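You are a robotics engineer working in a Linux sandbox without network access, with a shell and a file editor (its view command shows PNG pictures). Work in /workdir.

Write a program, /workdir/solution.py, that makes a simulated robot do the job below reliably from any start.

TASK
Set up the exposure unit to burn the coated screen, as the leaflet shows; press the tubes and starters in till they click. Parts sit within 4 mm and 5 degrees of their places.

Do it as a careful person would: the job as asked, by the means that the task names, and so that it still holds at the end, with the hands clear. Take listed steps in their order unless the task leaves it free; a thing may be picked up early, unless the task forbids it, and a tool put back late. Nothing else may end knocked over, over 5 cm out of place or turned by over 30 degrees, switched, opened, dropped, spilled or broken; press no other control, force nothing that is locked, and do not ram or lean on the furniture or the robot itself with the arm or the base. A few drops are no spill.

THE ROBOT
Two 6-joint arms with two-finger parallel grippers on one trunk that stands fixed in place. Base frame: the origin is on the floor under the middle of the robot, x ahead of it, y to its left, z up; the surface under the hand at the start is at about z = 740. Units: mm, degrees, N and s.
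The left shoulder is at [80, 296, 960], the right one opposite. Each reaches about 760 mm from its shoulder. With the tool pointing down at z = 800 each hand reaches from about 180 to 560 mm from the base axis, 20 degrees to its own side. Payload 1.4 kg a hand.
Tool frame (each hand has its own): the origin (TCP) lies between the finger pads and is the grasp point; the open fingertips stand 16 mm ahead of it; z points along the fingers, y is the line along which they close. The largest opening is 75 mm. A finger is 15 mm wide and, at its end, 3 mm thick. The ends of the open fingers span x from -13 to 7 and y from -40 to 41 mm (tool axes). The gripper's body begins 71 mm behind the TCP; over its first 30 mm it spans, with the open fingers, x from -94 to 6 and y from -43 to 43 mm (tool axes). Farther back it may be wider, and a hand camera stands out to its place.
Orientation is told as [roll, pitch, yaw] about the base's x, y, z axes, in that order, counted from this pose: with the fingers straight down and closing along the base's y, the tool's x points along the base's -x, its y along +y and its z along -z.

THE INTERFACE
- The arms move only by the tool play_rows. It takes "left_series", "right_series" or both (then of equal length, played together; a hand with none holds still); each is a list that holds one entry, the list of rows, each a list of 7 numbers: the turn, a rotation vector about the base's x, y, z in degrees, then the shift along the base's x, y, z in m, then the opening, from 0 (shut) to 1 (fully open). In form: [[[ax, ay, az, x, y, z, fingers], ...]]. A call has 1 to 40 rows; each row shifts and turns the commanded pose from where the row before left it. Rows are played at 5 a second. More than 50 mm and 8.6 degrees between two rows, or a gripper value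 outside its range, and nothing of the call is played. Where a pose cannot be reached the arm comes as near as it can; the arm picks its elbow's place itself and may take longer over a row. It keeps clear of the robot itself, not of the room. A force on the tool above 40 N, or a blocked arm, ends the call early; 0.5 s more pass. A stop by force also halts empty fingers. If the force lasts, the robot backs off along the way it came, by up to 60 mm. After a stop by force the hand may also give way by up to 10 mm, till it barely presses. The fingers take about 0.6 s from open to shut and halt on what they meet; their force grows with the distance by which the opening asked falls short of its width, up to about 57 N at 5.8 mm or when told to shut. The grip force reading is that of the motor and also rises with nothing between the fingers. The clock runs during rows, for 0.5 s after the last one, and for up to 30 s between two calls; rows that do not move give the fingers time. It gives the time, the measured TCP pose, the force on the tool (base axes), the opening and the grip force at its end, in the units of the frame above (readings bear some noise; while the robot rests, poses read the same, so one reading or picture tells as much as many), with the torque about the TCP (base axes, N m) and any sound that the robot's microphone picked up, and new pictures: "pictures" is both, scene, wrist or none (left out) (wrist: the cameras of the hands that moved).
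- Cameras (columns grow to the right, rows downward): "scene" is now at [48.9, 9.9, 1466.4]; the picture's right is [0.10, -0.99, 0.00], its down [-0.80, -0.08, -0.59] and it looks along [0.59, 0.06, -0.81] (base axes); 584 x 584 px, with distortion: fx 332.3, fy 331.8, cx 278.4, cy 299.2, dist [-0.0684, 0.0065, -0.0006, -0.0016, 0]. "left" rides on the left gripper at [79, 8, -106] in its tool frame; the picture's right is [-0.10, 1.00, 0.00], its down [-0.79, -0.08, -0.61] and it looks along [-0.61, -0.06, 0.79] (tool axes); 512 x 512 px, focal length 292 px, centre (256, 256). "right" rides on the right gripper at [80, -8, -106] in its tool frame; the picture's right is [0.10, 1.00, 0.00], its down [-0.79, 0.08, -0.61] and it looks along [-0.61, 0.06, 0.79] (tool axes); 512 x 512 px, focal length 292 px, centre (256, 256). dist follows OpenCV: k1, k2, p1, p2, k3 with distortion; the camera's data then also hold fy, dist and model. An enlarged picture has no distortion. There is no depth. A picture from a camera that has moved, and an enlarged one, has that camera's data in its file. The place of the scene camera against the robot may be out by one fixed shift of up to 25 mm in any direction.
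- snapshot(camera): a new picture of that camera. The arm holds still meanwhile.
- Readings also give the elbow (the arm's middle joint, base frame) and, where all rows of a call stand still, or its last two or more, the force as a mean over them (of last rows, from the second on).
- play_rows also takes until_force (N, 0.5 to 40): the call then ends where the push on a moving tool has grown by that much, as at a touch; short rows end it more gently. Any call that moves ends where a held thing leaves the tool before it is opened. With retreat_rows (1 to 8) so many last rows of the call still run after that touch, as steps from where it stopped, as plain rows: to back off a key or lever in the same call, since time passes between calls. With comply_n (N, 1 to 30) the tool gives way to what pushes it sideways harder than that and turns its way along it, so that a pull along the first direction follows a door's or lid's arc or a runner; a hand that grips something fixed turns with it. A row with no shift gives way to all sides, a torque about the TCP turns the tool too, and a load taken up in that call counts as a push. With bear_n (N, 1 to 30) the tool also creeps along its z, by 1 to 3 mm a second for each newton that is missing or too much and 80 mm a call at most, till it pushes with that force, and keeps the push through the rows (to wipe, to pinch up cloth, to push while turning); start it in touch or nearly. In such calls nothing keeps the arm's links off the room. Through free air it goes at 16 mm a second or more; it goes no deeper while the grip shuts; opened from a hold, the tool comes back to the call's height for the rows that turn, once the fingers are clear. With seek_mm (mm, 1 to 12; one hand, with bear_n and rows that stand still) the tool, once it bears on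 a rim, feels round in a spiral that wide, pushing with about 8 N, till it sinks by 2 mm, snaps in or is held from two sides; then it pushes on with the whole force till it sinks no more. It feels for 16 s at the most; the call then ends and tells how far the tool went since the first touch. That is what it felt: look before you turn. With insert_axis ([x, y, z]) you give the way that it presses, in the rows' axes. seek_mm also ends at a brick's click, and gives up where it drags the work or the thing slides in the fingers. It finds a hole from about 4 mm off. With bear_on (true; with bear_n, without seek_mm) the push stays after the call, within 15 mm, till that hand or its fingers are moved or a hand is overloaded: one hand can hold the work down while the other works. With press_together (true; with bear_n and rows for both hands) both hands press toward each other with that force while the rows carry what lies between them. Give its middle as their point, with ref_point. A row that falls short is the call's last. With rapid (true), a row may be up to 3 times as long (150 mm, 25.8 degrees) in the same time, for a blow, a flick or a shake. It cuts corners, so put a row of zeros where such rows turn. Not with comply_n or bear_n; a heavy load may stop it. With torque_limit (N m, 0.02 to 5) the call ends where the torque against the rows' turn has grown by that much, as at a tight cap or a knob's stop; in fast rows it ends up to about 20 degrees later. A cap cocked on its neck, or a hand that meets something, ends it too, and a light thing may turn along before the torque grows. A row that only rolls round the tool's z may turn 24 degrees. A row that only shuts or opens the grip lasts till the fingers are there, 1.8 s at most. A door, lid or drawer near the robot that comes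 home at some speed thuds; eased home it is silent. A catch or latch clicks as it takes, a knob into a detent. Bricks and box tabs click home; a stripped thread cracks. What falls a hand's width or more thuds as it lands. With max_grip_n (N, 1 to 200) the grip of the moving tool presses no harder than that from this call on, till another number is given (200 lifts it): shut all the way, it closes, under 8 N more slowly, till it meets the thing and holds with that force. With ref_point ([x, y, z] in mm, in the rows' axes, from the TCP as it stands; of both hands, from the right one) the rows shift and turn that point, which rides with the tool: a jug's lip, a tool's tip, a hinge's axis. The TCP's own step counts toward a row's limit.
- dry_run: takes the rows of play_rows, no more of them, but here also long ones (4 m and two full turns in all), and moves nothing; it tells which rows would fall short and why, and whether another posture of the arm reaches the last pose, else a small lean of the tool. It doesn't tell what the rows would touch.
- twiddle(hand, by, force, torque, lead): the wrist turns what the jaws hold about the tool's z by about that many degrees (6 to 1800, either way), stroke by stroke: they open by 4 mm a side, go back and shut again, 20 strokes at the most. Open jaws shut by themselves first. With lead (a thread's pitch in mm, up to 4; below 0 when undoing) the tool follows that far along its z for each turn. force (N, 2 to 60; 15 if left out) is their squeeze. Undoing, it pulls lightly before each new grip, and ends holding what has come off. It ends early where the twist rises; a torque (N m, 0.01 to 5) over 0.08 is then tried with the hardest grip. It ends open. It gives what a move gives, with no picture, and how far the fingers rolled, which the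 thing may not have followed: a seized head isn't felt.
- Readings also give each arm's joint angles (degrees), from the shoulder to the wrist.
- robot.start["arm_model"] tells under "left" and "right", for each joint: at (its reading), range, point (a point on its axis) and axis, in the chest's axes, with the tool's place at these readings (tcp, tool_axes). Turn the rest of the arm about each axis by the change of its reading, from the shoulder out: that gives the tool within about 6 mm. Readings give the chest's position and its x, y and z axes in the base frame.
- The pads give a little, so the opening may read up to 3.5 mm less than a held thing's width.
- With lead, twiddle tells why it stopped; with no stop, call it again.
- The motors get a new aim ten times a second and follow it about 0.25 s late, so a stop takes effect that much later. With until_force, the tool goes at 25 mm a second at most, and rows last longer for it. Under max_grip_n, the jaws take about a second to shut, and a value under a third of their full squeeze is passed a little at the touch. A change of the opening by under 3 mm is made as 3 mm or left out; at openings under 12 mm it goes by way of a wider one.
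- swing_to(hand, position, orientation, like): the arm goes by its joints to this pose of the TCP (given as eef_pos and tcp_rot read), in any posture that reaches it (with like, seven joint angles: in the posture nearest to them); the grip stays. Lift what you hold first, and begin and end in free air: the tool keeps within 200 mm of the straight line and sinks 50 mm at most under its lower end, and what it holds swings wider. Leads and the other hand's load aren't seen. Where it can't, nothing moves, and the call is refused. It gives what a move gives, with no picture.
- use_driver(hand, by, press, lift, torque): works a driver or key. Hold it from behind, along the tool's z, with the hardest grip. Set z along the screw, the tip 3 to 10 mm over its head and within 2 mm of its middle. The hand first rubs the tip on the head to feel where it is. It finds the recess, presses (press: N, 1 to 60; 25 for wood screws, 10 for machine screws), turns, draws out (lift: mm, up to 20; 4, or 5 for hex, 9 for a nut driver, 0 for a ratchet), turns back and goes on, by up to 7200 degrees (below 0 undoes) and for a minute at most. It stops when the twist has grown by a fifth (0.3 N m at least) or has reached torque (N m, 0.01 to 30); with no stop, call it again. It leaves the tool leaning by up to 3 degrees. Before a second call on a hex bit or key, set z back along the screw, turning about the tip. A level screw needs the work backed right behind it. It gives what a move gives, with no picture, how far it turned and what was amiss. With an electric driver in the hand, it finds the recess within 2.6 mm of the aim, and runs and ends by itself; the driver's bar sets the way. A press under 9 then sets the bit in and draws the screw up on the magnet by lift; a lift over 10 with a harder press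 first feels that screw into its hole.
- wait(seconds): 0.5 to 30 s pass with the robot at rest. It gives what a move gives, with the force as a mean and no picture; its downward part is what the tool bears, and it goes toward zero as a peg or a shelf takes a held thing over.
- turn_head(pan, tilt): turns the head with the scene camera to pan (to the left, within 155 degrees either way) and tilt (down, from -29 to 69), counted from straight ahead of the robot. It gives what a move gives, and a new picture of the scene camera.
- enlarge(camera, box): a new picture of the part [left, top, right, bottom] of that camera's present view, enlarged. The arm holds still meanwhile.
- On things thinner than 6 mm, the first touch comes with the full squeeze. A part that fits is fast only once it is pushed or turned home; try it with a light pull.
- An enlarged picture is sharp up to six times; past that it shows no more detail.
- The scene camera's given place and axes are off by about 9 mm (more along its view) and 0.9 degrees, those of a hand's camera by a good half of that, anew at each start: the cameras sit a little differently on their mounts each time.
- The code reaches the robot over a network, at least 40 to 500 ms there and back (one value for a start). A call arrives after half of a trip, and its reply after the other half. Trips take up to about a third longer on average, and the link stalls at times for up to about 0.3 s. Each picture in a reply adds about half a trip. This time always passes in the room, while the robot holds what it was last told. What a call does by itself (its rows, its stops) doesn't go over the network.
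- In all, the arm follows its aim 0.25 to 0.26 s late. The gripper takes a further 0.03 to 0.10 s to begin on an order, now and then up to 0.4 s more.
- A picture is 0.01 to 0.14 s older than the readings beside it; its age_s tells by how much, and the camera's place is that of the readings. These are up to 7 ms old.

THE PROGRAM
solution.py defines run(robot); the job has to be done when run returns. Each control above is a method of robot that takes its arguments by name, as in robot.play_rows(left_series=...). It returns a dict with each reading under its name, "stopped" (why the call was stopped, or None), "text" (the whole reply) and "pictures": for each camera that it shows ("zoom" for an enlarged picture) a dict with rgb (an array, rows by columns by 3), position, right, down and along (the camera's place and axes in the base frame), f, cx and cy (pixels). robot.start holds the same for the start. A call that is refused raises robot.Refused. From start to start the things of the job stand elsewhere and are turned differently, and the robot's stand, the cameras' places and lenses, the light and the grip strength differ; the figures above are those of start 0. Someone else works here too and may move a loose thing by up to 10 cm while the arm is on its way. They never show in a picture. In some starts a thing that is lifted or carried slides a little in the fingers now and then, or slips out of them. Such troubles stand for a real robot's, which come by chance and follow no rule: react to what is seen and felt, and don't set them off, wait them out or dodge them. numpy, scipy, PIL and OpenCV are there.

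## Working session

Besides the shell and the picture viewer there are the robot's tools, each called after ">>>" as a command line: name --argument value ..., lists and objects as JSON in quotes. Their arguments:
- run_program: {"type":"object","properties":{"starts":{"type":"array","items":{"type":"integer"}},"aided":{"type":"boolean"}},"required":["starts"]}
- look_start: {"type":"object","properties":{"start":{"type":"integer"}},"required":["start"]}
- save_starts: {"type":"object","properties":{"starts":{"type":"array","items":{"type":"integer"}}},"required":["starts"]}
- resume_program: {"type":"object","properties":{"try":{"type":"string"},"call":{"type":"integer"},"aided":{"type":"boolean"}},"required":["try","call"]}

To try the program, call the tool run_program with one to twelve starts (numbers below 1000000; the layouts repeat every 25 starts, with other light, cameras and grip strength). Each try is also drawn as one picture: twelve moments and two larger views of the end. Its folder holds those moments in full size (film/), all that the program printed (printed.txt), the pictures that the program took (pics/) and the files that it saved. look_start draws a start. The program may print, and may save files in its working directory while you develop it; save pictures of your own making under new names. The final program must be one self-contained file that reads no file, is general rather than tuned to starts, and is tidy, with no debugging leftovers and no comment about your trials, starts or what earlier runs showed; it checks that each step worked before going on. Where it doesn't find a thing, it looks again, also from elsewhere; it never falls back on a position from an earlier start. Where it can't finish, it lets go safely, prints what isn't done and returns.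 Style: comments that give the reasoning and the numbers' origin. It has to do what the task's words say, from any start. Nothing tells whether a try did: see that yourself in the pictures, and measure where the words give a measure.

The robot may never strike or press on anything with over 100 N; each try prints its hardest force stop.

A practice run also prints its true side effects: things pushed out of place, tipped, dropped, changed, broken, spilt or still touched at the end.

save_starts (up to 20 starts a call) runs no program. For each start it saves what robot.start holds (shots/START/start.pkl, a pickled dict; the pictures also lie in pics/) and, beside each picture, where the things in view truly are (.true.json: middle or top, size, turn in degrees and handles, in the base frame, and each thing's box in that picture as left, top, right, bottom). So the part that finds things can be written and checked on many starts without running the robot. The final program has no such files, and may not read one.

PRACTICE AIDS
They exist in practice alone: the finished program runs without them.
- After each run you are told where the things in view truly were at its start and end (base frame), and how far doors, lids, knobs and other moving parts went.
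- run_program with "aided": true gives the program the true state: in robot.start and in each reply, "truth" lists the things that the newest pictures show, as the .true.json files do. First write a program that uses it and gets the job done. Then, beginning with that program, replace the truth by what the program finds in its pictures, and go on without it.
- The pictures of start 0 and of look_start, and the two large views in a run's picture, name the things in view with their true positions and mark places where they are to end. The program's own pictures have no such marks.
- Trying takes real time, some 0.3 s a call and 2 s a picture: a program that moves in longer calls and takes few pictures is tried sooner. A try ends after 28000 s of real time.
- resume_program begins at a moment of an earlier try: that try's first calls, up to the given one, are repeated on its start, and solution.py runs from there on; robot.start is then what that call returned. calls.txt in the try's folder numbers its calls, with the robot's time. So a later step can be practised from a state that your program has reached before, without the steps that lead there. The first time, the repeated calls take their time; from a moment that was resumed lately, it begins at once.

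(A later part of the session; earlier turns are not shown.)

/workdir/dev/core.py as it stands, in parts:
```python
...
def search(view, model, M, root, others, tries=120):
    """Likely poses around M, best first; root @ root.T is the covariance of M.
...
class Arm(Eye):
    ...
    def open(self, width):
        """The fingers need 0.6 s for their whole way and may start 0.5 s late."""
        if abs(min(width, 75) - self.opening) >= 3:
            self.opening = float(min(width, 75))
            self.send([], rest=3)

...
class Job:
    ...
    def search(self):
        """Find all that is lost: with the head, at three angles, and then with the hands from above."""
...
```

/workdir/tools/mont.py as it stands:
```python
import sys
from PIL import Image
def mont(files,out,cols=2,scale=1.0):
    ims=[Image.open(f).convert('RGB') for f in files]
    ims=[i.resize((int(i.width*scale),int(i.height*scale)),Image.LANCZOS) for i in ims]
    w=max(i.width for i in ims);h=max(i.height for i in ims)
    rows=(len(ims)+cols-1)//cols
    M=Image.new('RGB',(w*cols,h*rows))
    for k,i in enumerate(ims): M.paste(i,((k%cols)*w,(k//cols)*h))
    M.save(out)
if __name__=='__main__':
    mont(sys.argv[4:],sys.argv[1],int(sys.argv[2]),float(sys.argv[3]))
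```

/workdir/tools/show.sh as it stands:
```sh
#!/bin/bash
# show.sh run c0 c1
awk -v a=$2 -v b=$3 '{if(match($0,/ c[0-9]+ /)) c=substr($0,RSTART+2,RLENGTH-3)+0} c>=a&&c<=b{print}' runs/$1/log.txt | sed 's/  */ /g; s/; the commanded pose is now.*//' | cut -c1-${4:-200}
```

View /workdir/runs/025_start13/film.png

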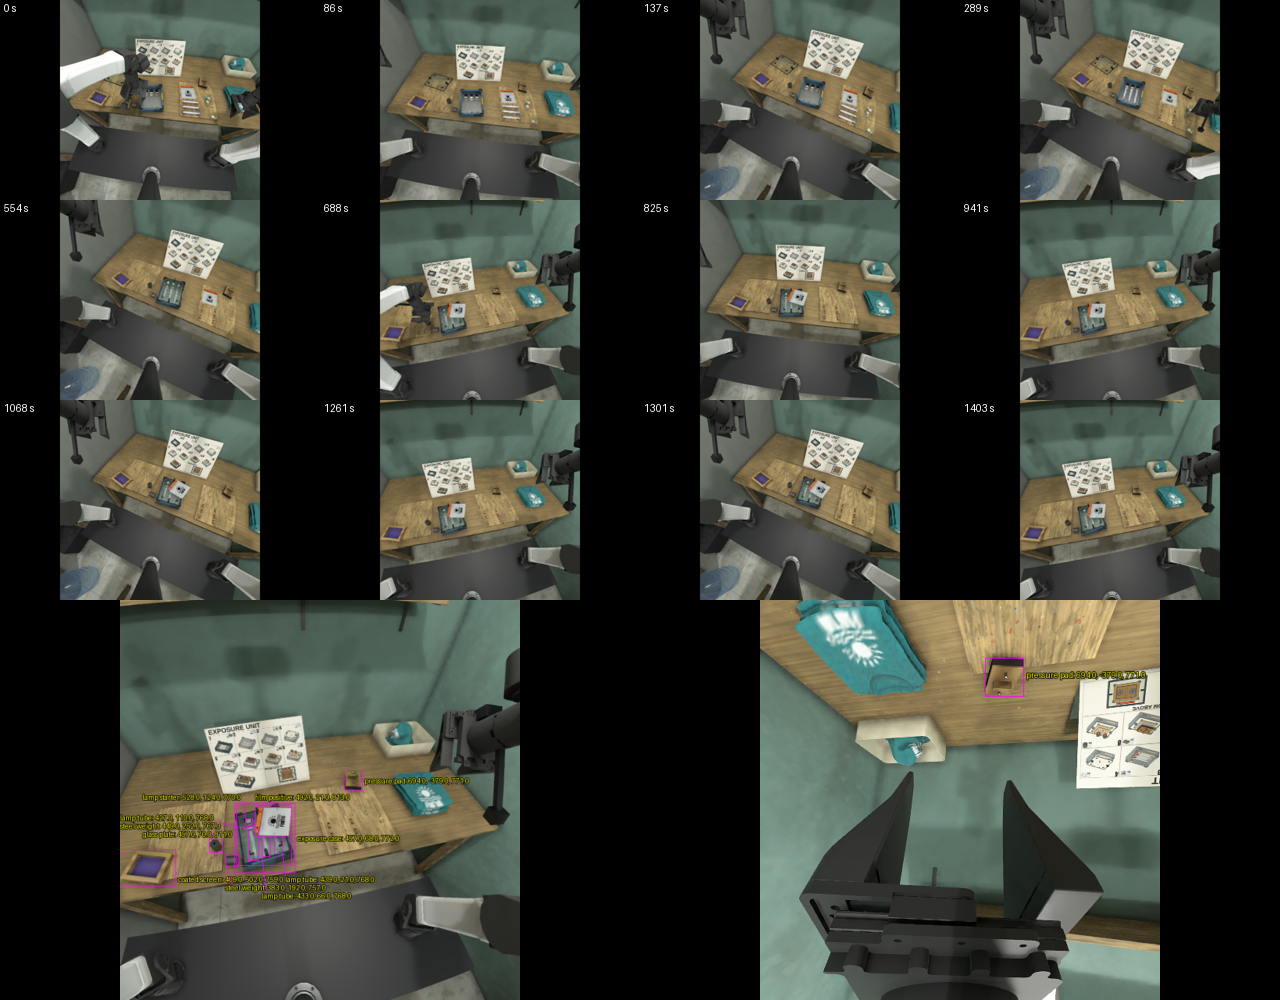

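```bash
cd /workdir && cat > tools/widths.py <<'E'
import sys,re
for f in sys.argv[1:]:
    out={};kind=None;w=None;ing=False
    for l in open(f+'/log.txt'):
        p=l.split()
        if not p: continue
        if p[0]=='>>' and p[1]=='grip': ing=True;kind=None
        if ing and p[0].startswith('look') and not kind: kind=p[2]
        m=re.search(r' w ([0-9.]+)',l)
        if m: w=m.group(1)
        if ing and p[0] in('<<','!!') and p[1]=='grip':
            ing=False
            if 'True' in l or 'missed' in l: out.setdefault(kind[:3],[]).append(w+('!' if 'missed' in l else ''))
    print(f[5:],' | '.join(k+' '+' '.join(v) for k,v in out.items()))
E
python tools/widths.py runs/016* runs/017* runs/025*; tools/show.sh 025_start13 378 390 | cut -c1-230 | grep -v '^ miss'
```

```text
016_start0 tub 14.5 14.5 14.3 | sta 19.8 19.8 19.6 19.8 19.8 19.8 19.8 19.8 19.8 | gla 21.8 | fil 13.2 | scr 15.2 | pad 49.1 | wei 34.3 35.2
016_start5 tub 14.6 14.6 14.6 | sta 19.7 20.0 19.7 20.0 35.1 19.7 19.7 19.7 | gla 21.6 | fil 13.2 | scr 15.1 | pad 49.1 | wei 35.1 33.2 32.9 33.2
017_start1 tub 14.7 14.7 14.7 | sta 19.7 19.9 19.7 19.9 19.9 19.7 19.7 19.9 19.9 | gla 9.9 | fil 13.4 13.4 | scr 15.3 | pad 11.1 | wei 35.3 33.2 35.5
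017_start2 tub 14.6 14.6 14.6 14.6 | sta 19.7 19.9 19.9 19.7 35.2 19.7 19.7 | gla 21.8 | fil 13.3 | scr 15.1 | pad 11.2 11.2 11.2 | wei 35.4 33.2
017_start3 cas 12.0 | tub 14.4 14.4 14.6 | sta 19.8 19.9 19.9 19.9 19.9 19.9 19.9 19.9 19.9 19.8 19.8 19.8 19.8 19.8 19.8 19.8 19.9
017_start4 tub 14.6 14.6 14.6 | sta 19.8 19.8 19.8 19.8 19.8 19.8 19.8 | gla 9.9 | fil 13.3 | scr 15.2 15.2 | pad 11.2 | wei 34.7 35.6
017_start7 cas 12.0 | tub 14.6 14.4 14.4 | sta 19.6 19.8 19.6 19.8
017_start8 tub 14.4 14.8 14.4 | sta 19.8 19.8 19.8 19.8 20.2 19.8 19.8 19.8 19.8 19.8 19.8 | gla 9.7 | fil 13.3 | scr 15.1 | pad 49.3 | wei 34.9 35.3
025_start11 cas 11.9 11.9 | tub 14.5 18.6! 18.6! 18.8! 18.8! 14.5 18.8! 18.6! 18.8! 14.5 | sta 19.7 19.7 20.0 19.7 19.7 19.7 19.7 20.0 20.0 | gla 21.8 | fil 0.0! 13.0 13.3 | scr 15.4 | pad 11.3 49.3 | wei 35.4 33.1
025_start12 cas 11.9 | tub 14.8 14.6 14.4 | sta 19.9 19.9 19.7 19.7 19.7 19.9 19.6 19.9 | gla 21.8 21.8 21.8
025_start13 tub 14.7 14.7 14.7 | sta 19.6 19.9 19.6 19.9 19.9 19.9 19.9 | gla 21.7 | fil 12.9
025_start14 tub 14.5 14.5 14.7 14.7 | sta 19.5 19.7 19.9 19.9 19.9 19.7 19.9 19.7 | gla 21.6 9.7 | fil 0.0! 0.6! 13.7 | scr 15.1 | pad 11.1 49.4 | wei 34.9 35.7
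025_start3 cas 12.0 12.0 | tub 14.4 14.6 14.4 14.6
025_start7 cas 12.0 12.0 | tub 14.6 14.6 14.4 | sta 19.8 19.8 19.6 19.8 19.8 19.8 19.6 19.6 19.8 | gla 21.8 9.8 | fil 13.2 13.6 | scr 15.2 | pad 49.2 | wei 34.8 33.2 33.2 33.2 33.2
 r c378 t562 at [ 612.8 -173.7 796.1] lag [ 7.5 -1.8 9.3 -1.1 -1.6 -1.1] F [-10. -4. 1.] w 59.8
 r c379 t563 at [ 614.3 -176.3 787.8] lag [ 7.1 -1.8 9.3 -1.1 -1.4 -0.8] F [-4. -1. 0.] w 59.8
 r c380 t564 at [ 614. -177.2 782.1] lag [ 8.2 -1.7 10.2 -0.9 -1.5 -0.5] F [-7. -2. 2.] w 59.8
 r c381 t569 at [ 616.7 -177.2 783. ] lag [ 5.5 -1.7 9.3 -1.2 -1.4 -0.9] F [3. 2. 1.] w 12.9
<< grip True
>> lift c381 02:37:18
 r c382 t570 at [ 611.3 -179.4 790.6] lag [12.3 0.4 23.7 -0.6 -3. -0.7] F [-2. -1. -1.] w 12.9
 r c383 t571 at [ 619.3 -176.3 819.7] lag [ 9.5 -0.6 19. -1.1 -2.8 -0.9] F [ 8. 3. -1.] w 12.9
 look77 right film True sc [0.3, 0.57] n 336 innov [ 6.4 -0.1 -9.3 9.5 8.6 1.9] moved [ 6.2 0.1 -9.2 9.5 8.5 1.9]
<< lift None
>> lower glass c384 02:37:21
 r c385 t576 at [379.4 150.2 877.2] lag [ 7.2 2.1 18. 1. -2.4 -0.6] F [-1. -0. -1.] w 0.0 stopped in row 17 (right hand): the held thing left the tool
!! lower Trouble('something has slipped out of the right hand') 
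!! carry Trouble('something has slipped out of the right hand') 
!! advance Trouble('something has slipped out of the right hand') 
>> empty_hand c385 02:37:26
 r c386 t577 at [388.6 151. 899. ] lag [ 0.3 -1.4 -2.8 -0.7 -0. 0.2] F [-1. -1. -1.] w 0.0
>> let_go . c386 02:37:27
 r c387 t579 at [388.8 151. 899.5] lag [ 0.1 -1.4 -3.3 -0.6 0.1 0.2] F [0. 1. 1.] w 60.5
 r c388 t580 at [391.4 149.7 930.4] lag [-1.5 1.9 5.8 0.2 -0.2 0.2] F [4. 8. 0.] w 60.5
 r c389 t581 at [378.6 152. 956.6] lag [-0.9 1.4 6.9 0.4 -0.2 -0.1] F [-3. -9. -3.] w 60.5
<< let_go None
<< empty_hand None
>> inspect case c389 02:37:29
 l c390 t583 at [ 304. 388.1 1210.1] lag [-2.7 1.3 -1.3 -0.2 0.2 0.3] F [0. 0. 0.] w 74.5
```

```bash
cd /workdir && cat src/30_shapes.py src/50_finding.py
```

```text
# ------------------------------------------------------------------------------------------------
# The things of the job, with sizes measured in close pictures. Flat things have their origin in
# the middle of the underside and their back toward +y; round ones have it in their centre and
# their axis along z.
# ------------------------------------------------------------------------------------------------

TABLE = 740.
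ROWS = (-45, 0, 45)  # y of the lamps in the case
TUBE_X, SOCKET_X = -24, 78


def corner_guides(x, y, length, thickness, bottom, top):
    """Four black angles around a rectangle of half sizes x and y, with a lead-in of 2 mm."""
    def section(inner):
        outer = inner + thickness
        return [(outer, bottom), (inner, bottom), (inner, top - 2), (inner + 2, top), (outer, top)]
    return mirrored([(prism('x', x + thickness - length, x + thickness, section(y)), 'black'),
                     (prism('y', y + thickness - length, y + thickness, section(x)), 'black')], X, Y)


def shifted(solids, x=0, y=0):
    return [(points + (x, y, 0), *rest) for points, *rest in solids]


def case_solids():
    solids = [(block(-102, 102, -78, 78, 0, 8), 'floor'), (block(-30, 30, -88, -80, 56, 56.2), 'yellow')]
    solids += mirrored([(block(-114, 114, 78, 90, 0, 56), 'blue', 1.2)], Y)
    solids += mirrored([(block(102, 114, -78, 78, 0, 56), 'blue', 1.2)], X)
    solids += corner_guides(109, 85, 30, 5, 56, 65)
    clip = mirrored([(prism('x', 54, 62, [(11.2, 8), (8.2, 8), (8.2, 28.1), (10.7, 30), (11.2, 30)]), 'white')], Y)
    clip += [(block(54, 62, -8.2, 8.2, 8, 20), 'white'),
             (prism('y', -11, 11, [(69.5, 8), (75.5, 8), (75.5, 37.3), (71.5, 37.3), (69.5, 35.3)]), 'white')]
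    socket = [(lathe([(15, 8), (15, 21)]), 'black'), (lathe([(11, 21), (11, 21.05)]), 'hole')]
    for y in ROWS:
        solids += shifted(mirrored(clip, X), TUBE_X, y) + shifted(socket, SOCKET_X, y)
    return solids


def glass_solids():
    tab_and_pin = [(block(83, 104.5, -4.8, 4.8, 4, 30), 'black', 1.5),
                   (lathe([(2.9, 4), (2.9, 23.3), (1.7, 24.5)], 35, 68, 16), 'mirror')]
    return ([(block(-103, 103, -79, 79, 0, 4), 'clear')] + mirrored([(block(-108, 108, 79, 84, 0, 4), 'black')], Y)
            + mirrored([(block(103, 108, -79, 79, 0, 4), 'black')] + tab_and_pin, X)
            + shifted(corner_guides(75.9, 55.9, 16, 4, 4, 14), y=-2))


def film_solids():
    return ([(block(-60, 60, -63, 49, 0, .6), 'film'), (block(-55, 55, 49, 63, 0, 12.1), 'orange'),
             (lathe([(11.25, .6), (11.25, .65)], 0, 2), 'black')]
            + mirrored([(lathe([(3.7, 12.1), (3.7, 12.15)], 35, 56, 16), 'hole')], X))


def screen_solids():
    return ([(block(-59, 59, -39, 39, 0, 1.6), 'purple')] + mirrored([(block(-75, 75, 39, 55, 0, 20), 'beech', 1)], Y)
            + mirrored([(block(59, 75, -39, 39, 0, 20), 'beech', 1)], X))


def pad_solids():
    peg = [(lathe([(3.8, 23.7), (3.8, 38.8), (2.6, 40)], 37, 0, 16), 'mirror')]
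    return [(block(-57.5, 57.5, -37.5, 37.5, 0, 19.4), 'black'), (block(-57.5, 57.5, -37.5, 37.5, 19.4, 23.7), 'beech', 1),
            (block(-6, 6, -25, 25, 23.7, 47), 'beech', 1.5)] + mirrored(peg, X)


def weight_solids():
    bore = [(lathe([(4.7, 18), (4.7, 18.06)], sides=16), 'hole')]
    return [(lathe([(18, -18), (18, 18)], sides=32), 'mirror')] + mirrored(bore, Z)


def starter_solids():
    return [(lathe([(8.8, -18), (10.5, -16.6), (10.5, 6)]), 'white'), (lathe([(10.5, 6), (10.5, 12)]), 'green'),
            (lathe([(10.5, 12), (10.5, 17.3), (9.1, 18)]), 'white')]


def tube_solids():
    return [(lathe([(7.72, -59.3), (7.72, 59.3)]), 'lamp')] + mirrored([(lathe([(7.9, 59.3), (7.9, 68)]), 'cap')], Z)


def board_solids():
    return [(block(-150, 150, -170, 170, 0, 9), 'board')]


def lamp_board_solids():
    cradle = [(block(-4, 4, -12, 12, 9, 13), 'cradle')] + mirrored([(block(-4, 4, 9, 12, 13, 21), 'cradle')], Y)
    return board_solids() + [solid for x in (-115, -11) for y in (-142, -94, -46) for solid in shifted(cradle, x, y)]


def leaflet_solids():
    """The foot of the leaflet, which leans back, and the room that it takes up with its stand."""
    return [(prism('x', -215, 215, [(0, 0), (3, 0), (23, 100), (20, 100)]), 'white'),
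            (prism('x', -215, 215, [(20, 100), (23, 100), (63, 300), (60, 300)]), 'hand'),
            (block(-220, 220, -5, 150, 0, 300), 'clear')]


# A finger as (z, x of its slanting back edge, thickness) in the tool's frame; its straight edge is at x = 6.5.
FINGER = np.array([(16, -7, 2.7), (8, -14, 4.3), (-2, -23, 5.9), (-14, -38, 8.7), (-28, -58, 14.8),
                   (-42, -78, 23), (-55, -97, 31), (-71, -97, 31)])
TIP = FINGER[0, 0]


@functools.cache
def fingertips(width):
    """The outline of the fingers' last 44 mm as their own camera sees it."""
    rings = [[(6.5, width / 2, z), (6.5, width / 2 + thickness, z), (-7.1 - .84 * (TIP - z), width / 2 + thickness, z),
              (-7.1 - .84 * (TIP - z), width / 2 + .038 * (TIP - z), z)] for z, _, thickness in FINGER[:5]]
    model = Model(mirrored([(np.array(a + b), 'finger') for a, b in zip(rings, rings[1:])], Y))
    z, y = model.edges[..., 2], model.edges[:, :1, 1]
    joint = (z[:, 0] == z[:, 1]) & (z[:, 0] < TIP)
    inner_crease = (model.normals[..., 0] > .9).any(1) & (model.normals[..., 1] * np.sign(y) < -.9).any(1)
    keep = ~joint & ~inner_crease & (model.normals.prod(1).sum(1) < .9)
    model.edges, model.normals, model.rounding = model.edges[keep], model.normals[keep], model.rounding[keep]
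    return model


@functools.cache
def hand_model(width):
    """The gripper, a little oversize, as something that hides other things."""
    rings = [block(back - 1, 7, width / 2 - .3, width / 2 + thickness + .7, z + .7, z) for z, back, thickness in FINGER]
    fingers = [(np.vstack(rings[a:b + 1]), 'hand') for a, b in ((0, 2), (2, 3), (3, 4), (4, 7))]
    return Model(mirrored(fingers, Y) + [(block(-96, 12, -48, 48, -170, -66), 'hand')])


@functools.cache
def hand_points(width):
    """Points that stand for the gripper, its camera and the wrist, and the room that each needs."""
    points = []
    for z in (16, 12, 8, 3, -2, -8, -14, -21, -28, -42, -55):
        back, thickness = (np.interp(-z, -FINGER[:, 0], FINGER[:, k]) for k in (1, 2))
        points += [(x, side * (width / 2 + y), z) for x in np.linspace(6.5, back, min(7, int(3 - back / 7)))
                   for y in (0, thickness) for side in (1, -1)]
    points += [(x, y, z) for x in (6, -44, -94) for y in (-43, -15, 15, 43) for z in (-71, -101)]
    points += [(x, y, z) for x, z in ((89, -98), (69, -114), (105, -119), (40, -110)) for y in (-21, 0, 21)]
    room = .02 * norm(np.array(points) - (0, 0, TIP), axis=1)  # the hand may lean a degree more than is known
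    return np.array(points + [(-44, 0, -120), (-44, 0, -166)], float), np.r_[room, 36, 45]
# ------------------------------------------------------------------------------------------------
# Finding things anywhere on the table, in a picture that is redrawn as if taken straight down.
# ------------------------------------------------------------------------------------------------

STRAIGHT_DOWN = np.c_[-Y, -X, -Z]  # the axes of the redrawn picture


def overhead(views, camera, region):
    """One view, at 1 mm a pixel, of the region (x0, x1, y0, y1) from views taken at one true camera pose.

    The first view is the whole picture; the others are enlargements, each with its own exposure.
    """
    x0, x1, y0, y1 = region
    eye = camera[:3, 3]
    f, size = eye[2] - TABLE, (int(y1 - y0), int(x1 - x0))
    centre = np.array([y1 - eye[1], x1 - eye[0]])
    to_rays = camera[:3, :3].T @ STRAIGHT_DOWN @ np.array([[1, 0, -centre[0]], [0, 1, -centre[1]], [0, 0, f]])
    total, shares, whole = 0, 0, None
    for view in views:
        warp = np.array([[view.f, 0, view.centre[0]], [0, view.f, view.centre[1]], [0, 0, 1]]) @ to_rays
        feather = np.float32(np.outer(*(np.hanning(n) for n in view.size[::-1])))
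        rgb, share = (cv2.warpPerspective(image, warp, size, flags=cv2.INTER_LINEAR | cv2.WARP_INVERSE_MAP)
                      for image in (np.float32(view.rgb), feather))
        if whole is None:
            whole, share = rgb, share * 1e-4
        elif share.max() > .01:
            rgb *= whole[share > .01].mean(0) / rgb[share > .01].mean(0)
        total, shares = total + rgb * share[..., None], shares + share[..., None]
    rgb = np.uint8(np.clip(total / np.maximum(shares, 1e-12), 0, 255))
    right, down, along, position = (views[0].given @ inv(camera) @ pose(STRAIGHT_DOWN, eye))[:3].T
    return View(dict(rgb=rgb, f=f, cx=centre[0] + .5, cy=centre[1] + .5, position=position, right=right, down=down, along=along))


def scan(top, model, rests):
    """The likeliest poses of a model in an overhead view's frame; rests are its poses at x = y = 0.

    Seen straight down, a thing that slides over the table keeps its outline, but for the way its
    upright sides show. So one outline serves for a patch of some 350 mm.
    """
    scale = int(np.clip(model.radius / 15, 2, 6))  # larger things leave more slack between two yaws
    to_camera, found = inv(pose(STRAIGHT_DOWN, (0, 0, TABLE + top.f))), []
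    patches = np.ceil(top.size / 350).astype(int)
    half = (top.size / patches / scale / 2).astype(int) + 1
    for index in np.ndindex(*patches):
        middle = (np.array(index) + .5) * top.size / patches
        best, which = np.zeros(2 * half[::-1], np.float32), np.zeros(2 * half[::-1], int)
        for k, rest in enumerate(rests):
            M = to_camera @ rest
            M[:2, 3] = (middle - top.centre) * M[2, 3] / top.f
            points, normals, pairs, weights = top.samples(model, M, (), 2 * scale)
            corners = np.round((top.pixel(apply(M, points)) + .5) / scale - .5).astype(int) - half
            scores = np.zeros_like(best)
            for corner, pair, direction, weight in zip(corners, pairs.T, sorted_direction(normals), weights):
                edges = top.response(scale, *pair, direction)
                (left, up), (right, down) = np.maximum(corner, 0), np.minimum(corner + 2 * half, edges.shape[::-1])
                scores[up - corner[1]:down - corner[1], left - corner[0]:right - corner[0]] += \
                    edges[up:down, left:right] * np.float32(weight / weights.sum())
            which[scores > best] = k
            best = np.maximum(best, scores)
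        peaks = np.argwhere((best >= cv2.dilate(best, np.ones((9, 9), np.uint8))) & (best > .2))
        for row, column in peaks:
            M = to_camera @ rests[which[row, column]]
            M[:2, 3] = (middle + (np.array([column, row]) - half) * scale - top.centre) * M[2, 3] / top.f
            found.append((best[row, column], M))
    top.maps.clear()
    return [M for _, M in sorted(found, key=lambda entry: -entry[0])[:60]]


def grained_boards(top, covered):
    """The left and right board in an overhead view's frame. Their grain runs across the table's."""
    brightness = cv2.GaussianBlur(np.ascontiguousarray(tone(top.rgb)[..., 0]), (0, 0), 1.2)
    grain = np.float32(cv2.medianBlur(np.uint8(np.clip(np.abs(cv2.Sobel(brightness, -1, 1, 0)) * 1500, 0, 255)), 7))
    level = 2.5 * np.percentile(grain, 25) + 1  # a quarter of the view is surely bare table
    grain = cv2.resize(np.where(covered, 0, np.clip(grain / level - 1, -1, 1)).astype(np.float32), None,
                       fx=.5, fy=.5, interpolation=cv2.INTER_AREA)
    height = top.f - 9
    yaws = np.arange(-12, 12.1, 1)
    u, v = np.meshgrid(*[np.arange(-120, 121) * 2 * height / top.f] * 2)
    scores = []
    for c, s in zip(np.cos(np.radians(yaws)), np.sin(np.radians(yaws))):
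        # A board is 300 by 340 mm; with their blur and shadow its sides seem 11 mm farther out.
        outside = np.maximum(np.abs(c * u - s * v) - 161, np.abs(s * u + c * v) - 171)
        scores.append(cv2.filter2D(grain, -1, np.float32(-np.sign(outside) * (np.abs(outside) < 25)),
                                   borderType=cv2.BORDER_CONSTANT))
    scores, boards = np.array(scores), []
    for _ in range(2):
        k, row, column = np.unravel_index(scores.argmax(), scores.shape)
        scores[:, :, max(column - 150, 0):column + 150] = 0
        middle = (2 * np.array([column, row]) + .5 - top.centre) * height / top.f
        boards.append(pose(STRAIGHT_DOWN.T, (*middle, height)) @ turn(Z, yaws[k] - 90) @ shift(z=-9))
    return sorted(boards, key=lambda M: M[0, 3])
```

```bash
cd /workdir && tools/show.sh 025_start14 450 461 | cut -c1-170 | grep -v '^<<'; echo; tools/show.sh 025_start14 472 481 | cut -c1-170 | grep -v '^<<';echo;  tools/show.sh 025_start14 492 505 | cut -c1-170 | grep -v '^<<'; python tools/mont.py v/a.png 4 0.62 runs/025_start14/ov/{091,092,094,095,096,099,100,101}.jpg
```

```text
>> advance 0 c450 02:39:07
>> carry Leg(right 8.0 last=True lean 30) glass c450 02:39:08
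>> grip Leg(right 8.0 last=True lean 30) c450 02:39:08
 r c451 t680 at [ 303.5 -385.8 1211.2] lag [-0.2 -1.1 -1. 0.1 -0.1 0.1] F [0. 1. 0.] w 59.8
 l c452 t685 at [ 304.9 388.2 1209. ] lag [-0.9 -0.3 0.6 -0.2 -0.2 -0.2] F [ 0. -2. -3.] w 19.7
 r c453 t691 at [ 637.8 -263.8 826.5] lag [ 2.7 1.3 -1.5 0. -0. 0.6] F [-2. -1. 0.] w 59.8
 look91 right film True sc [0.86] n 558 innov [ 0.1 0.9 -1. 0.2 -0. 0.2] moved [ 0. 0.4 -0.5 0.1 -0. 0.1]
 displacement 0.8
 r c455 t692 at [ 648.5 -256.8 798.3] lag [ 2. 2. -1.3 0.3 0.2 0.5] F [-12. -0. 1.] w 59.8
 miss [-0.8 0.7 0.3 0.3 0.2 -0.1]
 look92 right film True sc [0.81] n 475 innov [ 0.2 0.6 -0.3 0. -0.1 -0.1] moved [ 0. 0.2 -0.1 0. -0. -0. ]
 displacement 0.9
 r c457 t693 at [ 651.7 -254.2 789.1] lag [ 0.2 1.9 -1.7 0.4 0.1 0.1] F [-10. 0. 0.] w 59.8
 miss [-1.7 -0.2 -0.4 0. -0.1 -0.4]
 r c458 t694 at [ 650.7 -252.5 780.5] lag [ 1.1 0.9 -0.2 0.5 0.1 0.1] F [4. 0. 0.] w 59.8
 miss [ 0.8 -1. 1.5 0.1 0. -0. ]
 r c459 t695 at [ 654.2 -253.4 781.1] lag [-0.4 1.5 -4.1 0.2 0.5 0.1] F [-11. -1. 1.] w 59.8
 miss [-1.6 0.5 -3.8 -0.3 0.4 0. ]
 r c460 t700 at [ 656.1 -252.4 784.5] lag [-2.3 0.5 -7.5 0. 0.8 -0.1] F [ 1. 0. -0.] w 0.0
!! grip Trouble('the fingers missed the film') 
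!! carry Trouble('the fingers missed the film') 
!! advance Trouble('the fingers missed the film') 
>> empty_hand c460 02:39:22
 r c461 t701 at [ 656.4 -251.9 787.3] lag [ 0.8 0.4 -3. 0.4 -0.1 0.2] F [-4. 1. -0.] w 0.0
>> let_go . c461 02:39:23

>> advance 1 c472 02:39:40
>> carry Leg(right 8.8 last=True lean 30) glass c472 02:39:41
>> grip Leg(right 8.8 last=True lean 30) c472 02:39:41
 r c473 t730 at [ 588.7 -205.5 852.5] lag [ 0.8 0.8 -3.5 0. 0. -0. ] F [-2. -1. 0.] w 60.1
 r c474 t733 at [ 643.9 -251.5 823. ] lag [ 1. -1.7 -2.7 0.3 0.1 0.3] F [-5. 0. 0.] w 60.1
 look95 right film True sc [0.85] n 506 innov [ 1.4 -2.3 0.4 0.2 -0.2 -0.1] moved [ 0.8 -1.2 0.1 0.1 -0.1 -0.1]
 displacement 1.6
 r c476 t734 at [ 652. -254.7 798.9] lag [ 0.4 -0.2 -2.8 0.3 0.3 0.2] F [11. 1. -0.] w 60.1
 miss [-0.8 1.7 -0.1 -0. 0.2 -0.1]
 look96 right film True sc [0.83] n 478 innov [ 0.2 0.3 0.1 0.1 -0.1 -0.2] moved [ 0.1 0.1 0. 0.1 -0. -0.1]
 displacement 1.7
 r c478 t735 at [ 652.2 -252.6 788.1] lag [ 1.7 0.8 -1.7 0.5 0.1 -0.2] F [-7. 0. 1.] w 60.1
 miss [ 1.3 1. 1. 0.2 -0.2 -0.4]
 r c479 t736 at [ 657.2 -251.6 783.2] lag [-0.3 1.6 -2.5 0.3 0.3 -0.1] F [-8. -0. 1.] w 60.1
 miss [-2.1 0.8 -0.7 -0.2 0.2 0.1]
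 r c480 t736 at [ 656.7 -250.4 779.1] lag [-0.7 1.8 -3.9 0.3 0.4 -0.1] F [-2. -1. 0.] w 60.1
 miss [-0.4 0.3 -1.5 -0.1 0.1 -0. ]
 r c481 t741 at [ 660.6 -249.7 784.5] lag [-4.6 1.1 -9.3 0.1 1.5 -0.1] F [-0. -0. 1.] w 0.6
!! grip Trouble('the fingers missed the film') 
!! carry Trouble('the fingers missed the film') 
!! advance Trouble('the fingers missed the film') 
>> empty_hand c481 02:39:52

>> advance 2 c492 02:40:07
>> carry Leg(right 10.0 last=True lean 30) glass c492 02:40:08
>> grip Leg(right 10.0 last=True lean 30) c492 02:40:08
 r c493 t770 at [ 594.9 -199.1 851. ] lag [ 0.7 -0.8 -1. 0.2 0.1 -0.1] F [ 1. -0. 1.] w 59.8
 r c494 t773 at [ 653.4 -232. 825.3] lag [ 0.2 -1. -2.8 0.2 0.3 0.3] F [-4. -0. -1.] w 59.8
 look99 right film True sc [0.87] n 484 innov [ 4.1 0.3 -0.1 0.1 -0. 0.2] moved [ 0.9 -0. -0.1 0. -0. 0.1]
 displacement 1.0
 r c496 t774 at [ 661.8 -231.2 798.5] lag [ 0.3 0.1 -2.4 0.3 0.2 0.4] F [-10. -0. 1.] w 59.8
 miss [-0.6 0.9 0.3 0.1 -0.1 0.1]
 look100 right film True sc [0.86] n 452 innov [ 1.4 0.9 -0.1 0. 0.1 0. ] moved [ 0.2 0.1 -0. 0. -0. 0. ]
 displacement 1.3
 r c498 t775 at [ 664.1 -228.6 788.7] lag [ 0.9 0.3 -1.8 0.2 0.1 0.2] F [-8. -1. -1.] w 59.8
 miss [ 0.3 0.1 0.5 -0.2 -0. -0.2]
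 r c499 t776 at [ 666.5 -226.4 782.8] lag [ 0.5 -0.9 -2.2 0. 0.1 -0. ] F [-9. -2. 1.] w 59.8
 miss [-0.6 -1.3 -0.3 -0.2 -0. -0.3]
 r c500 t777 at [ 667.3 -227.8 776.1] lag [ 0.2 -0.2 -0.6 0.3 0.3 -0.1] F [ 8. 1. -0.] w 59.8
 miss [-0.5 0.7 1.5 0.2 0.2 -0.1]
 r c501 t781 at [ 666.2 -228.5 773.8] lag [ 1.3 0.5 1.7 0.1 -0.4 -0.2] F [ 2. 1. -0.] w 13.7
>> lift c501 02:40:18
 r c502 t782 at [ 662.2 -230.1 786.9] lag [ 4.5 0.7 6.7 0.2 -0.9 0.1] F [-8. -0. -0.] w 13.7
 miss [ 3.7 1.5 8.7 0.1 -0.9 0.1]
 r c503 t783 at [ 668.7 -227.4 809.7] lag [ 1.7 -0.5 2.8 0.2 -0.6 0.1] F [ 6. 1. -1.] w 13.7
 miss [-3.1 -1.3 -3.9 0. 0.3 -0. ]
 look101 right film True sc [0.75, 0.73] n 386 innov [ 1.8 -0.2 -1.3 0.1 0.6 0.8] moved [ 1.6 -0.3 -1.2 0.1 0.6 0.8]
>> lower glass c504 02:40:21
 r c505 t787 at [549.4 -13.9 871.1] lag [ 3.7 1.9 0.4 0.5 -0.3 -0.1] F [-3. -1. -1.] w 13.7
 look102 right case True sc [0.43, 0.43] n 658 innov [-0.2 0.4 -0.9 -0.1 0.2 0.1] moved [ 0. 0. -0. 0. 0. 0.]
 look102 right glass True sc [0.73, 0.73] n 614 innov [ 0.2 -1.7 1.1 0.1 -0.3 -0.3] moved [ 0.4 -1. 0.1 0. -0.1 -0.2]
 look102 right film True sc [0.71, 0.72] n 337 innov [ 2. 1.6 2. -0.1 -0.3 0.1] moved [ 1.6 1.3 2.1 -0.2 -0.3 0.1]
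```

View /workdir/v/a.png

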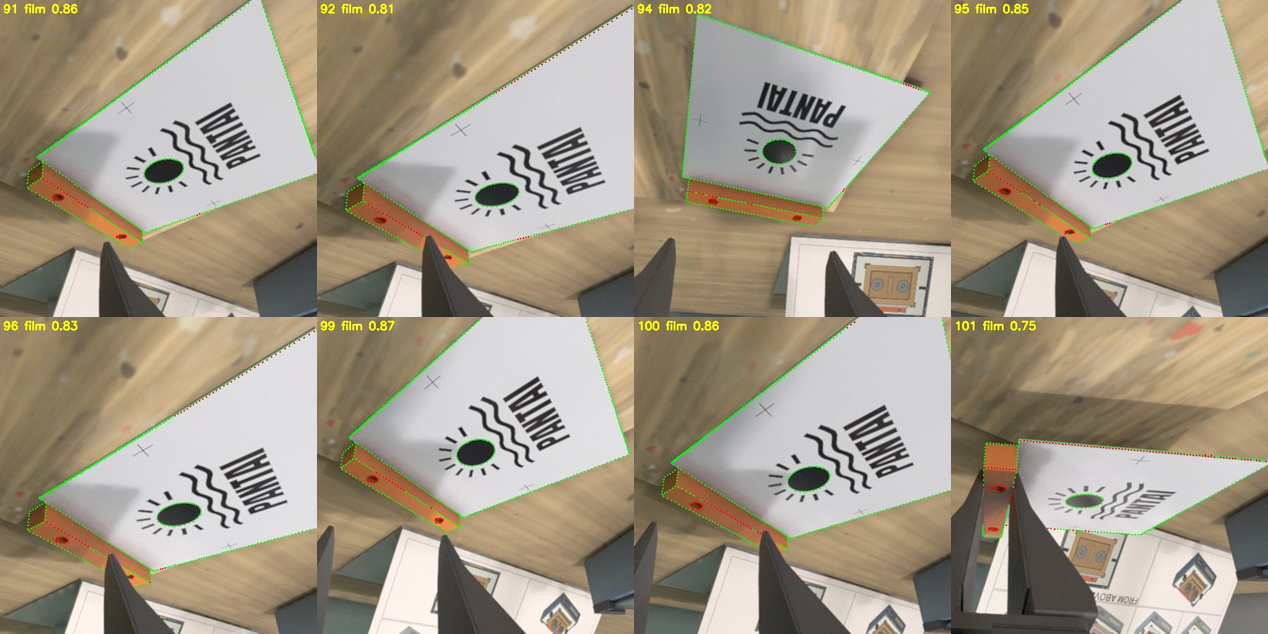

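```bash
cd /workdir && for r in 025_start3 025_start11 025_start7 025_start12; do echo == $r; awk '/>> drag/{p=1} p{print} /(<<|!!) drag/{p=0}' runs/$r/log.txt | sed 's/  */ /g' | grep -v '^ miss\|^<<\|^ displ\|^>> [gli]' | awk 'NR<60' | cut -c1-125 | sed 's/ t[0-9]* at//; s/ w [0-9.]*//' | awk '/^ [lr] /{n++; if(n%2==0) next} {print}'; done
```

```text
== 025_start3
>> drag Leg(left 3.4 last=True lean 20) c62 02:30:13
 l c63 [ 303.8 389.2 1200.8] lag [-1.4 0.8 1.3 0.1 0. 0. ] F [-1. -1. -2.]
 l c65 [544.7 86.2 849.2] lag [-0.4 1.8 -2. 0. 0.3 0.3] F [ 3. -2. 2.]
 look18 left case True sc [0.8, 0.8] n 1963 innov [ 0.3 0.2 -2.2 0.5 0.5 0.1] moved [ 0.2 -0.2 -0. -0. 0. -0. ]
 look19 left case True sc [0.76, 0.75] n 1866 innov [ 1.8 2.2 -0. 0.1 0.2 0.2] moved [ 0.2 0.1 -0. 0. -0. -0. ]
 l c69 [555.6 90.9 807.8] lag [ 0. 0.6 -0.3 -0.1 -0.1 0.1] F [-5. 2. -0.]
 l c71 [557.1 88.5 797.7] lag [-1.8 0.5 -2.5 0.1 0.5 0. ] F [-5. 3. 1.]
 l c73 [556.3 86.8 798.6] lag [-8.3 0.2 -1.7 -0.1 1.2 2. ] F [ 6. -1. 0.]
 l c75 [537.9 82.8 798.3] lag [-19.4 2.6 -1.5 -0.5 3.7 3.9] F [ 8. -2. -0.]
 l c77 [520.2 82.7 797.9] lag [-24.3 3.1 -1.1 -0.7 5.1 2.2] F [10. -3. 1.]
 l c79 [515.7 82.8 797.6] lag [-27.2 0.5 -0.8 -0.7 5.4 0.4] F [ 9. -2. 0.]
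 l c81 [515.1 82.5 797.6] lag [-29.2 -1. -0.8 -0.5 5.8 -0.9] F [10. -2. -0.]
 l c83 [515.6 82.9 797.1] lag [-2. -0.7 -0.3 -0.3 0.4 -0.1] F [-2. 1. -0.]
 l c85 [504.2 79.8 840. ] lag [ 0.7 1.3 5.6 -0.3 -0.3 0.3] F [-2. 0. -2.]
 l c87 [512.9 28. 893.4] lag [-1.9 0.1 4.1 -0.1 -0. -0.4] F [ 1. -1. 1.]
 look20 left case True sc [0.79, 0.79] n 1502 innov [-4.1 -3.5 -0.1 -0.1 0.2 0.3] moved [-3.1 -2.8 -0. -0. 0. 0.3]
>> drag Leg(left 3.8 last=True lean 20) c88 02:31:01
 l c90 [508.4 76. 852.3] lag [-0.3 3.7 -2.8 0.2 0.4 0.6] F [-4. 2. 0.]
 look21 left case True sc [0.78, 0.77] n 1966 innov [ 0.7 5. -1.5 0.3 0.3 0.3] moved [ 0.3 2.1 -0. 0. 0. 0.1]
 look22 left case True sc [0.81] n 1825 innov [ 0.3 0.7 -0. 0. 0.1 0.1] moved [0.1 0.2 0. 0. 0. 0. ]
 l c94 [518.8 85.2 810. ] lag [-1.3 5.1 -4.1 0.2 0.2 -0.1] F [ 4. -1. -0.]
 l c96 [518.8 87.3 794.3] lag [-1.8 4.2 -3.1 -0.1 0.5 0.3] F [-1. 1. 1.]
 l c98 [517.5 84.1 794. ] lag [-6.4 3.5 -4.4 -0.2 1.4 3.6] F [-4. 4. 1.]
 l c100 [499.7 74.9 793.5] lag [-8.3 2.6 -4.1 -1.2 1.5 6.2] F [3. 1. 1.]
 l c102 [496.9 73.6 793.6] lag [-4.4 2.9 -4.2 -1.3 1.1 5.5] F [ 2. -1. -0.]
 l c104 [497.2 73.1 793.3] lag [-1.8 2.7 -3.9 -1.4 1. 4.7] F [-3. 2. 1.]
 l c106 [495.8 74.3 791.1] lag [-0.3 3.7 -2.4 0.1 0.5 0.9] F [-0. -2. 0.]
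 l c108 [487.5 72.7 834.1] lag [-0. -0.1 4. -0.2 -0.4 0. ] F [ 4. -2. -0.]
 r c110 [508.1 -55.2 889.2] lag [-1.5 0.6 -3.3 -0. 0.4 0. ] F [-0. 1. 1.]
 look23 right case True sc [0.82] n 1403 innov [-3.1 -0.9 -0. 0.2 0.2 -0.5] moved [-2.2 -1.1 0. 0. 0. -0.5]
== 025_start11
>> drag Leg(left 3.5 last=True lean 40) c63 02:30:49
 l c64 [ 300.5 388.3 1205.1] lag [-0.4 -1.5 -0.3 0.1 -0. 0. ] F [1. 0. 1.]
 l c66 [520.1 11.4 838.7] lag [-0.2 -0.7 -2.3 -0.2 0.1 -0.5] F [ 4. -1. 2.]
 look18 left case True sc [0.68, 0.68] n 1290 innov [-0.8 -1.3 -0.1 -0.1 0. -0. ] moved [-0.1 -0.1 0. 0. 0. 0. ]
 look19 left case True sc [0.69, 0.69] n 1143 innov [ 0. 0.2 -0.1 0. 0. 0.1] moved [-0. 0. 0. 0. -0. 0.]
 l c70 [520.4 -2.9 798.6] lag [-0.3 -1.6 -1.9 0.3 0.1 0. ] F [-9. 5. 0.]
 l c72 [521.3 -7. 789.1] lag [ 0.4 -1. -2.3 0.2 -0.1 0.1] F [-8. 3. 0.]
 l c74 [519.3 -7.4 789.7] lag [-6.4 -2.9 -1.7 0.6 0.8 0. ] F [ 9. -1. -2.]
 l c76 [509.6 -7.2 789.3] lag [-33.1 -10.7 -1.4 1. 4.3 -4. ] F [13. -1. -2.]
!! drag Blocked('the left arm is held up') 
>> drag Leg(left 3.4 last=True lean 30) c90 02:32:05
 l c91 [547.9 28.2 883.3] lag [-1.1 -1.7 -1.1 0.3 0.1 -0.1] F [-2. 0. -1.]
 look23 left case True sc [0.68, 0.68] n 1281 innov [-1.9 -1.8 -0.2 -0.1 0. -0.2] moved [-0.8 -0.4 0. -0. 0. -0. ]
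 l c94 [496.9 5.5 813.1] lag [-0.3 -0.3 -4. 0. 0.3 -0.3] F [-6. 3. 1.]
 look24 left case True sc [0.71, 0.71] n 1365 innov [-0.8 0.2 0. 0.1 0.1 -0.1] moved [-0.3 0.1 0. 0. 0. 0. ]
 l c97 [495.6 -0.2 793.4] lag [-0.2 -1.4 -3.3 0.1 0.5 -0. ] F [-6. 3. 0.]
 l c99 [494.5 -0.9 787.4] lag [ 1.5 -2.9 -1.4 -0.2 0. 0.5] F [-3. 2. 1.]
 l c101 [492.7 -1.5 787.7] lag [-21.1 -0.2 -3.7 1.6 3.5 -1.2] F [15. -4. 0.]
 l c103 [471.6 2. 786. ] lag [-44.3 -3.6 -2.2 2.1 6.6 -4.5] F [13. -1. 1.]
!! drag Blocked('the left arm is held up') 
== 025_start7
>> drag Leg(right 3.6 last=True lean 20) c63 02:30:17
 r c64 [ 490.8 -542.8 827.2] lag [ 0.7 -0.9 0.1 -0.2 -0.3 -0.1] F [-0. 0. -0.]
 look18 right case True sc [0.83] n 1503 innov [-1.2 -0.7 0.9 -0.4 0.3 0.1] moved [-0. 0. 0. -0. 0. -0.]
 r c67 [ 530.8 -163.7 809.5] lag [ 0.8 -3.5 -0.1 -0.3 0.1 0.1] F [-10. -2. -0.]
 look19 right case True sc [0.8, 0.8] n 1438 innov [ 0. 0.1 0.5 -0.2 0.1 -0. ] moved [ 0.1 0.1 0. -0. 0. 0. ]
 r c70 [ 533.7 -167.2 795.1] lag [-0.1 -2.4 -3.8 -0.3 0.5 0.5] F [0. 0. 1.]
 r c72 [ 532.6 -166.7 784.9] lag [ 1.5 -3. -0.8 -0.4 -0.1 0.8] F [-3. 0. -0.]
 r c74 [ 531.4 -166.1 784. ] lag [-22.4 -4. -2.7 -0.3 4.9 0.2] F [10. 4. -0.]
 r c76 [ 516. -169.6 782.5] lag [-36.8 -1.1 -1.3 0.2 7.6 0.7] F [12. 3. 1.]
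 r c78 [ 511.8 -169.5 782.3] lag [-35.4 4.4 -1.2 0.5 7.6 2.5] F [ 6. -2. -1.]
 r c80 [ 514.1 -171.5 781.3] lag [-2.4 -0.4 -2.8 -0.1 0.9 0.9] F [0. 0. 0.]
 r c82 [ 500.2 -170. 823.3] lag [ 4.1 0.1 4.5 -0.1 -0.6 0.1] F [ 6. 2. -1.]
 r c84 [ 493. -120.4 882.8] lag [ 0.5 0.5 1.7 0.1 -0.3 0.6] F [2. 0. 1.]
 look20 right case True sc [0.75, 0.75] n 1548 innov [-4.2 1.1 -0.1 0.4 0.1 -0.6] moved [-3.3 0.3 -0. 0. 0. -0.6]
>> drag Leg(right 3.0 last=True lean 10) c85 02:30:56
 r c87 [ 513.8 -167.8 841.6] lag [ 2.1 -1.9 -1.5 -0.1 0.2 -0.4] F [-3. -1. 0.]
 look21 right case True sc [0.81] n 1407 innov [-0.8 -3.1 1.3 -0.3 0.3 -0.3] moved [-0. -1.2 0. -0. 0. -0.2]
 look22 right case True sc [0.8, 0.8] n 1340 innov [-0.3 -0.2 -0.2 -0.1 0.1 -0. ] moved [-0.1 -0. -0. -0. 0. -0. ]
 r c91 [ 518.6 -173.5 801.5] lag [-0.3 -4. -3.9 -0.2 0.2 -0.3] F [2. 0. 2.]
 r c93 [ 518.9 -174.4 789.6] lag [-0.6 -1.7 -4.1 -0.1 0.3 0.3] F [ 5. 1. -0.]
 r c95 [ 519.4 -173.9 788.8] lag [-7.9 -1.3 -4.4 -0.1 1.5 0.1] F [13. 5. -0.]
 r c97 [ 513.9 -173.7 786.2] lag [-35.5 -0.7 -1.8 0.3 7.3 0.1] F [6. 2. 0.]
 r c99 [ 501.6 -175.8 785.9] lag [-44. 4.9 -1.6 1.1 9.3 1.9] F [12. 2. 0.]
 r c101 [ 504.1 -177.2 785. ] lag [-4. -0.3 -3.7 0.1 0.8 0.6] F [0. 1. 2.]
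 r c103 [ 498.4 -178.6 797.5] lag [ 2.1 0.1 3.1 0.2 -0.3 0.2] F [ 0. 0. -2.]
 r c105 [ 493.1 -178.5 826.1] lag [ 2. 1. 4.2 0.1 -0.6 0.1] F [1. 0. 0.]
 look23 right case True sc [0.79, 0.79] n 1493 innov [-6.7 2.8 1.1 0.3 0.2 -0.5] moved [-5.1 2.2 0. 0. 0. -0.5]
== 025_start12
>> drag Leg(left 3.8 last=True lean 20) c61 02:30:05
 l c62 [ 302.8 386.5 1206.4] lag [-0.6 -1.2 0.6 -0. -0. -0.2] F [0. 1. 1.]
 l c64 [536.3 131.1 846.6] lag [ 0.4 -1.2 -0.9 0.1 -0.1 0.3] F [-1. 1. 0.]
 look18 left case True sc [0.79, 0.79] n 1587 innov [-0.4 -1. -0.3 0.1 0.2 -0.3] moved [ 0.1 -0.2 0. 0. 0. -0. ]
 look19 left case True sc [0.77, 0.77] n 1516 innov [ 0.6 1.6 -0.1 0.1 0.1 0.1] moved [-0. 0.1 0. 0. -0. 0. ]
 l c68 [542.6 133.9 806.4] lag [ 0.7 0.5 -0.8 0. -0. 0.2] F [-7. 3. 0.]
 l c70 [545.4 135.6 794.8] lag [ 0.5 0.6 -1.7 0. 0.3 0.1] F [-9. 4. 1.]
 l c72 [546.3 135.6 796. ] lag [-8.5 1.3 -2.8 0.1 1.6 0.3] F [11. -5. 1.]
 l c74 [533.3 136.2 795.4] lag [-33.5 2.7 -2.2 0.1 7.1 0.1] F [10. -4. -1.]
 l c76 [509.5 140. 795.3] lag [-42.2 -6.4 -2. -0.7 8.7 -2.8] F [11. -2. -0.]
 l c78 [501.3 139.3 794.5] lag [-35.6 -16.3 -1.2 -1.5 7.5 -5.2] F [2. 5. 0.]
 l c80 [502.9 138.5 795.2] lag [-28. -24.2 -1.9 -2.2 6. -8. ] F [7. 1. 0.]
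 l c82 [504. 142.1 794.5] lag [-1.6 -2.3 -1. -0.3 0.6 -1.1] F [-1. 1. -0.]
 l c84 [492.8 139.7 836. ] lag [ 0.6 -1.8 5.6 -0.2 -0.4 -0.1] F [-1. 2. -1.]
 l c86 [517.2 79.1 906.4] lag [-1.2 -2. -0.6 0.1 0.5 -0.5] F [-4. 2. -2.]
 look20 left case True sc [0.76, 0.76] n 1544 innov [-3.4 -1.6 0.7 -0.2 0.1 0.3] moved [-2.5 -1.1 0. -0. 0. 0.3]
```

```bash
cd /workdir && python tools/brief.py runs/025_start3 runs/025_start7 runs/025_start12| sed 's/ p6([^|]*p\([0-9]*\)([-0-9.]*) |/ ..p\1 |/' | cut -c1-300
```

```text
===== runs/025_start3
 [case] [leaf] [glas] [film] [scre] [pad] [tube] [star] [weig] S1 i i i i i i i i i i i i
c62 d (left 3.4 T 20) case L18 | i
c88 d (left 3.8 T 20) case L21 | i
c111 c (left 4.9 T 30) tube L24 m3.4 a3.1 a2.4 a8.2 STOP(c137 the force on the tool passed i) !!the left arm was stopped') EMPTY STOP(c139 the force on the tool passed i) !!the left arm was stopped') EMPTY STOP(c141 the force on the tool passed i) !!the left arm was stopped') EMPTY STOP(c142 the for
c188 c (right 12.5 F 0) tube L36 a2.1 a2.9 a1.2 |
c213 c (left 6.9 T 25) tube L41 ?cas44 a6.0 a5.7 a0.8 ..p6 |
c261 c (right 2.1 T 15) tube L48 a2.4 a1.8 a1.4 ..p20 |
c297 c (left 25.0 T 30) tube L53 m7.1 | !!there is no tube that can be brought to its place') !!there is no tube that can be brought to its place') !!there is no tube that can be brought to its place') !!there is no tube that can be brought to its place') !!there is no tube that can be brought to it
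===== runs/025_start7
 [case] [leaf] [glas] [film] [scre] [pad] [tube] [star?] [star] [weig] S1 i i i i i i i i i i i i
c63 d (right 3.6 T 20) case L18 | i
c85 d (right 3.0 T 10) case L21 | i
c107 c (right 1.1 T 10) tube L24 a0.5 SNAP |
c133 c (right 1.2 T 15) tube L29 a1.9 a1.8 a1.0 ..p16 |
c164 c (right 1.9 T 18) tube L34 a2.0 a1.0 ..p16 |
c194 c (right 10.2 F 40) starter L39 ?sta39 !!the starter is not where it was') EMPTY | i i ?sta41 ?sta42 [star] S43 i
c220 c (right 18.3 F 5) starter L45 a2.3 a1.8 a2.3 |
c245 c (right 11.0 F 40) starter L50 a1.4 a1.2 |
c268 c (right 2.7 T 30) starter L55 a0.2 ..p20 |
c298 c (right 18.5 F 15) starter L60 ?sta60 !!the starter is not where it was') EMPTY | i i
c308 c (right 19.5 F 25) starter L63 a0.2 |
c331 c (right 12.7 F 55) starter L68 a1.6 a1.9 a1.1 |
c355 c (right 3.9 T 30) starter L73 a1.9 a2.2 a1.3 ..p9 |
c383 c (right 22.7 F 25) starter L78 m4.0 m4.4 a1.7 a1.4 a2.2 |
c407 c (left 13.6 F 40) starter L83 a0.2 |
c432 c (right 4.4 T 35) starter L88 a1.2 ..p28 |
c487 c (left 12.2 F 40) glass L95 a1.3 |
c510 c (left 4.0 T 20) glass L100 a2.2 a2.5 a1.4 a2.7 a3.2 a3.8 | D1.1
c554 c (right 17.8 F 40) film L108 a1.2 |
c578 c (right 4.8 T 20) film L113 a0.9 | D1.3
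c607 c (left 7.6 T 40)  !!the right arm fell short') EMPTY | !!the left arm fell short') !!the left arm fell short') i i
c622 c (left 8.4 T 40) screen L121 a0.8 | D1.6
c648 c (right 6.5 T 40) pad L127 a1.0 a1.6 a1.3 | D1.7
c694 c (right 3.0 T 30) weight L135 m3.4 m3.7 a0.5 | D1.1
c721 c (right 6.4 T 40) weight L141 !!the right arm is held up') EMPTY !!the right arm is held up') EMPTY !!the right arm is held up') EMPTY | i i
c749 c (right 7.2 T 40) weight L145 !!the right arm is held up') EMPTY | i i
c776 c (right 7.2 T 40) weight L149 !!the right arm is held up') EMPTY !!the right arm is held up') EMPTY !!the right arm is held up') EMPTY | i i ?wei152 ?wei153 [weig] S154 i
c819 c (right 5.9 T 35) weight L156 !!the right arm is held up') EMPTY !!the right arm is held up') EMPTY !!the right arm is held up') EMPTY | i i
===== runs/025_start12
 [case] [leaf] [glas] [film] [scre] [pad] [tube] [star] [weig] S1 i i i i i i i i i i i i
c61 d (left 3.8 T 20) case L18 | i
c87 c (right 3.2 T 20) tube L21 a1.8 a1.2 SNAP p6(3.) |
c116 c (right 3.9 T 25) tube L26 a0.5 ..p9 |
c143 c (right 4.5 T 25) tube L31 a1.1 SNAP p6(1.4) |
c175 c (right 13.7 F 40) starter L36 a0.8 |
c198 c (left 4.8 T 35) starter L41 a0.8 ..p24 |
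c232 c (right 17.7 F 0) starter L46 a4.6 a0.9 |
c256 c (right 12.6 F 40) starter L51 a0.8 |
c279 c (left 3.3 T 30) starter L56 a4.2 a2.2 a2.3 ..p16 |
c311 c (right 18.6 F 30) starter L61 a0.5 |
c334 c (left 11.2 F 40) starter L66 a0.1 |
c357 c (left 2.2 T 25) starter L71 a0.3 ..p36 |
c398 c (left 21.7 F 50) glass L76 !!the left arm is held up') EMPTY !!the left arm is held up') EMPTY !!the left arm is held up') EMPTY | i i
c423 c (left 21.8 F 40) glass L80 m3.2 !!the left arm is held up') EMPTY !!the left arm is held up') EMPTY !!the left arm is held up') EMPTY | i i
c450 c (left 24.4 F 40) glass L84 !!the left arm is held up') EMPTY !!the left arm is held up') EMPTY !!the left arm is held up') EMPTY | i i
```

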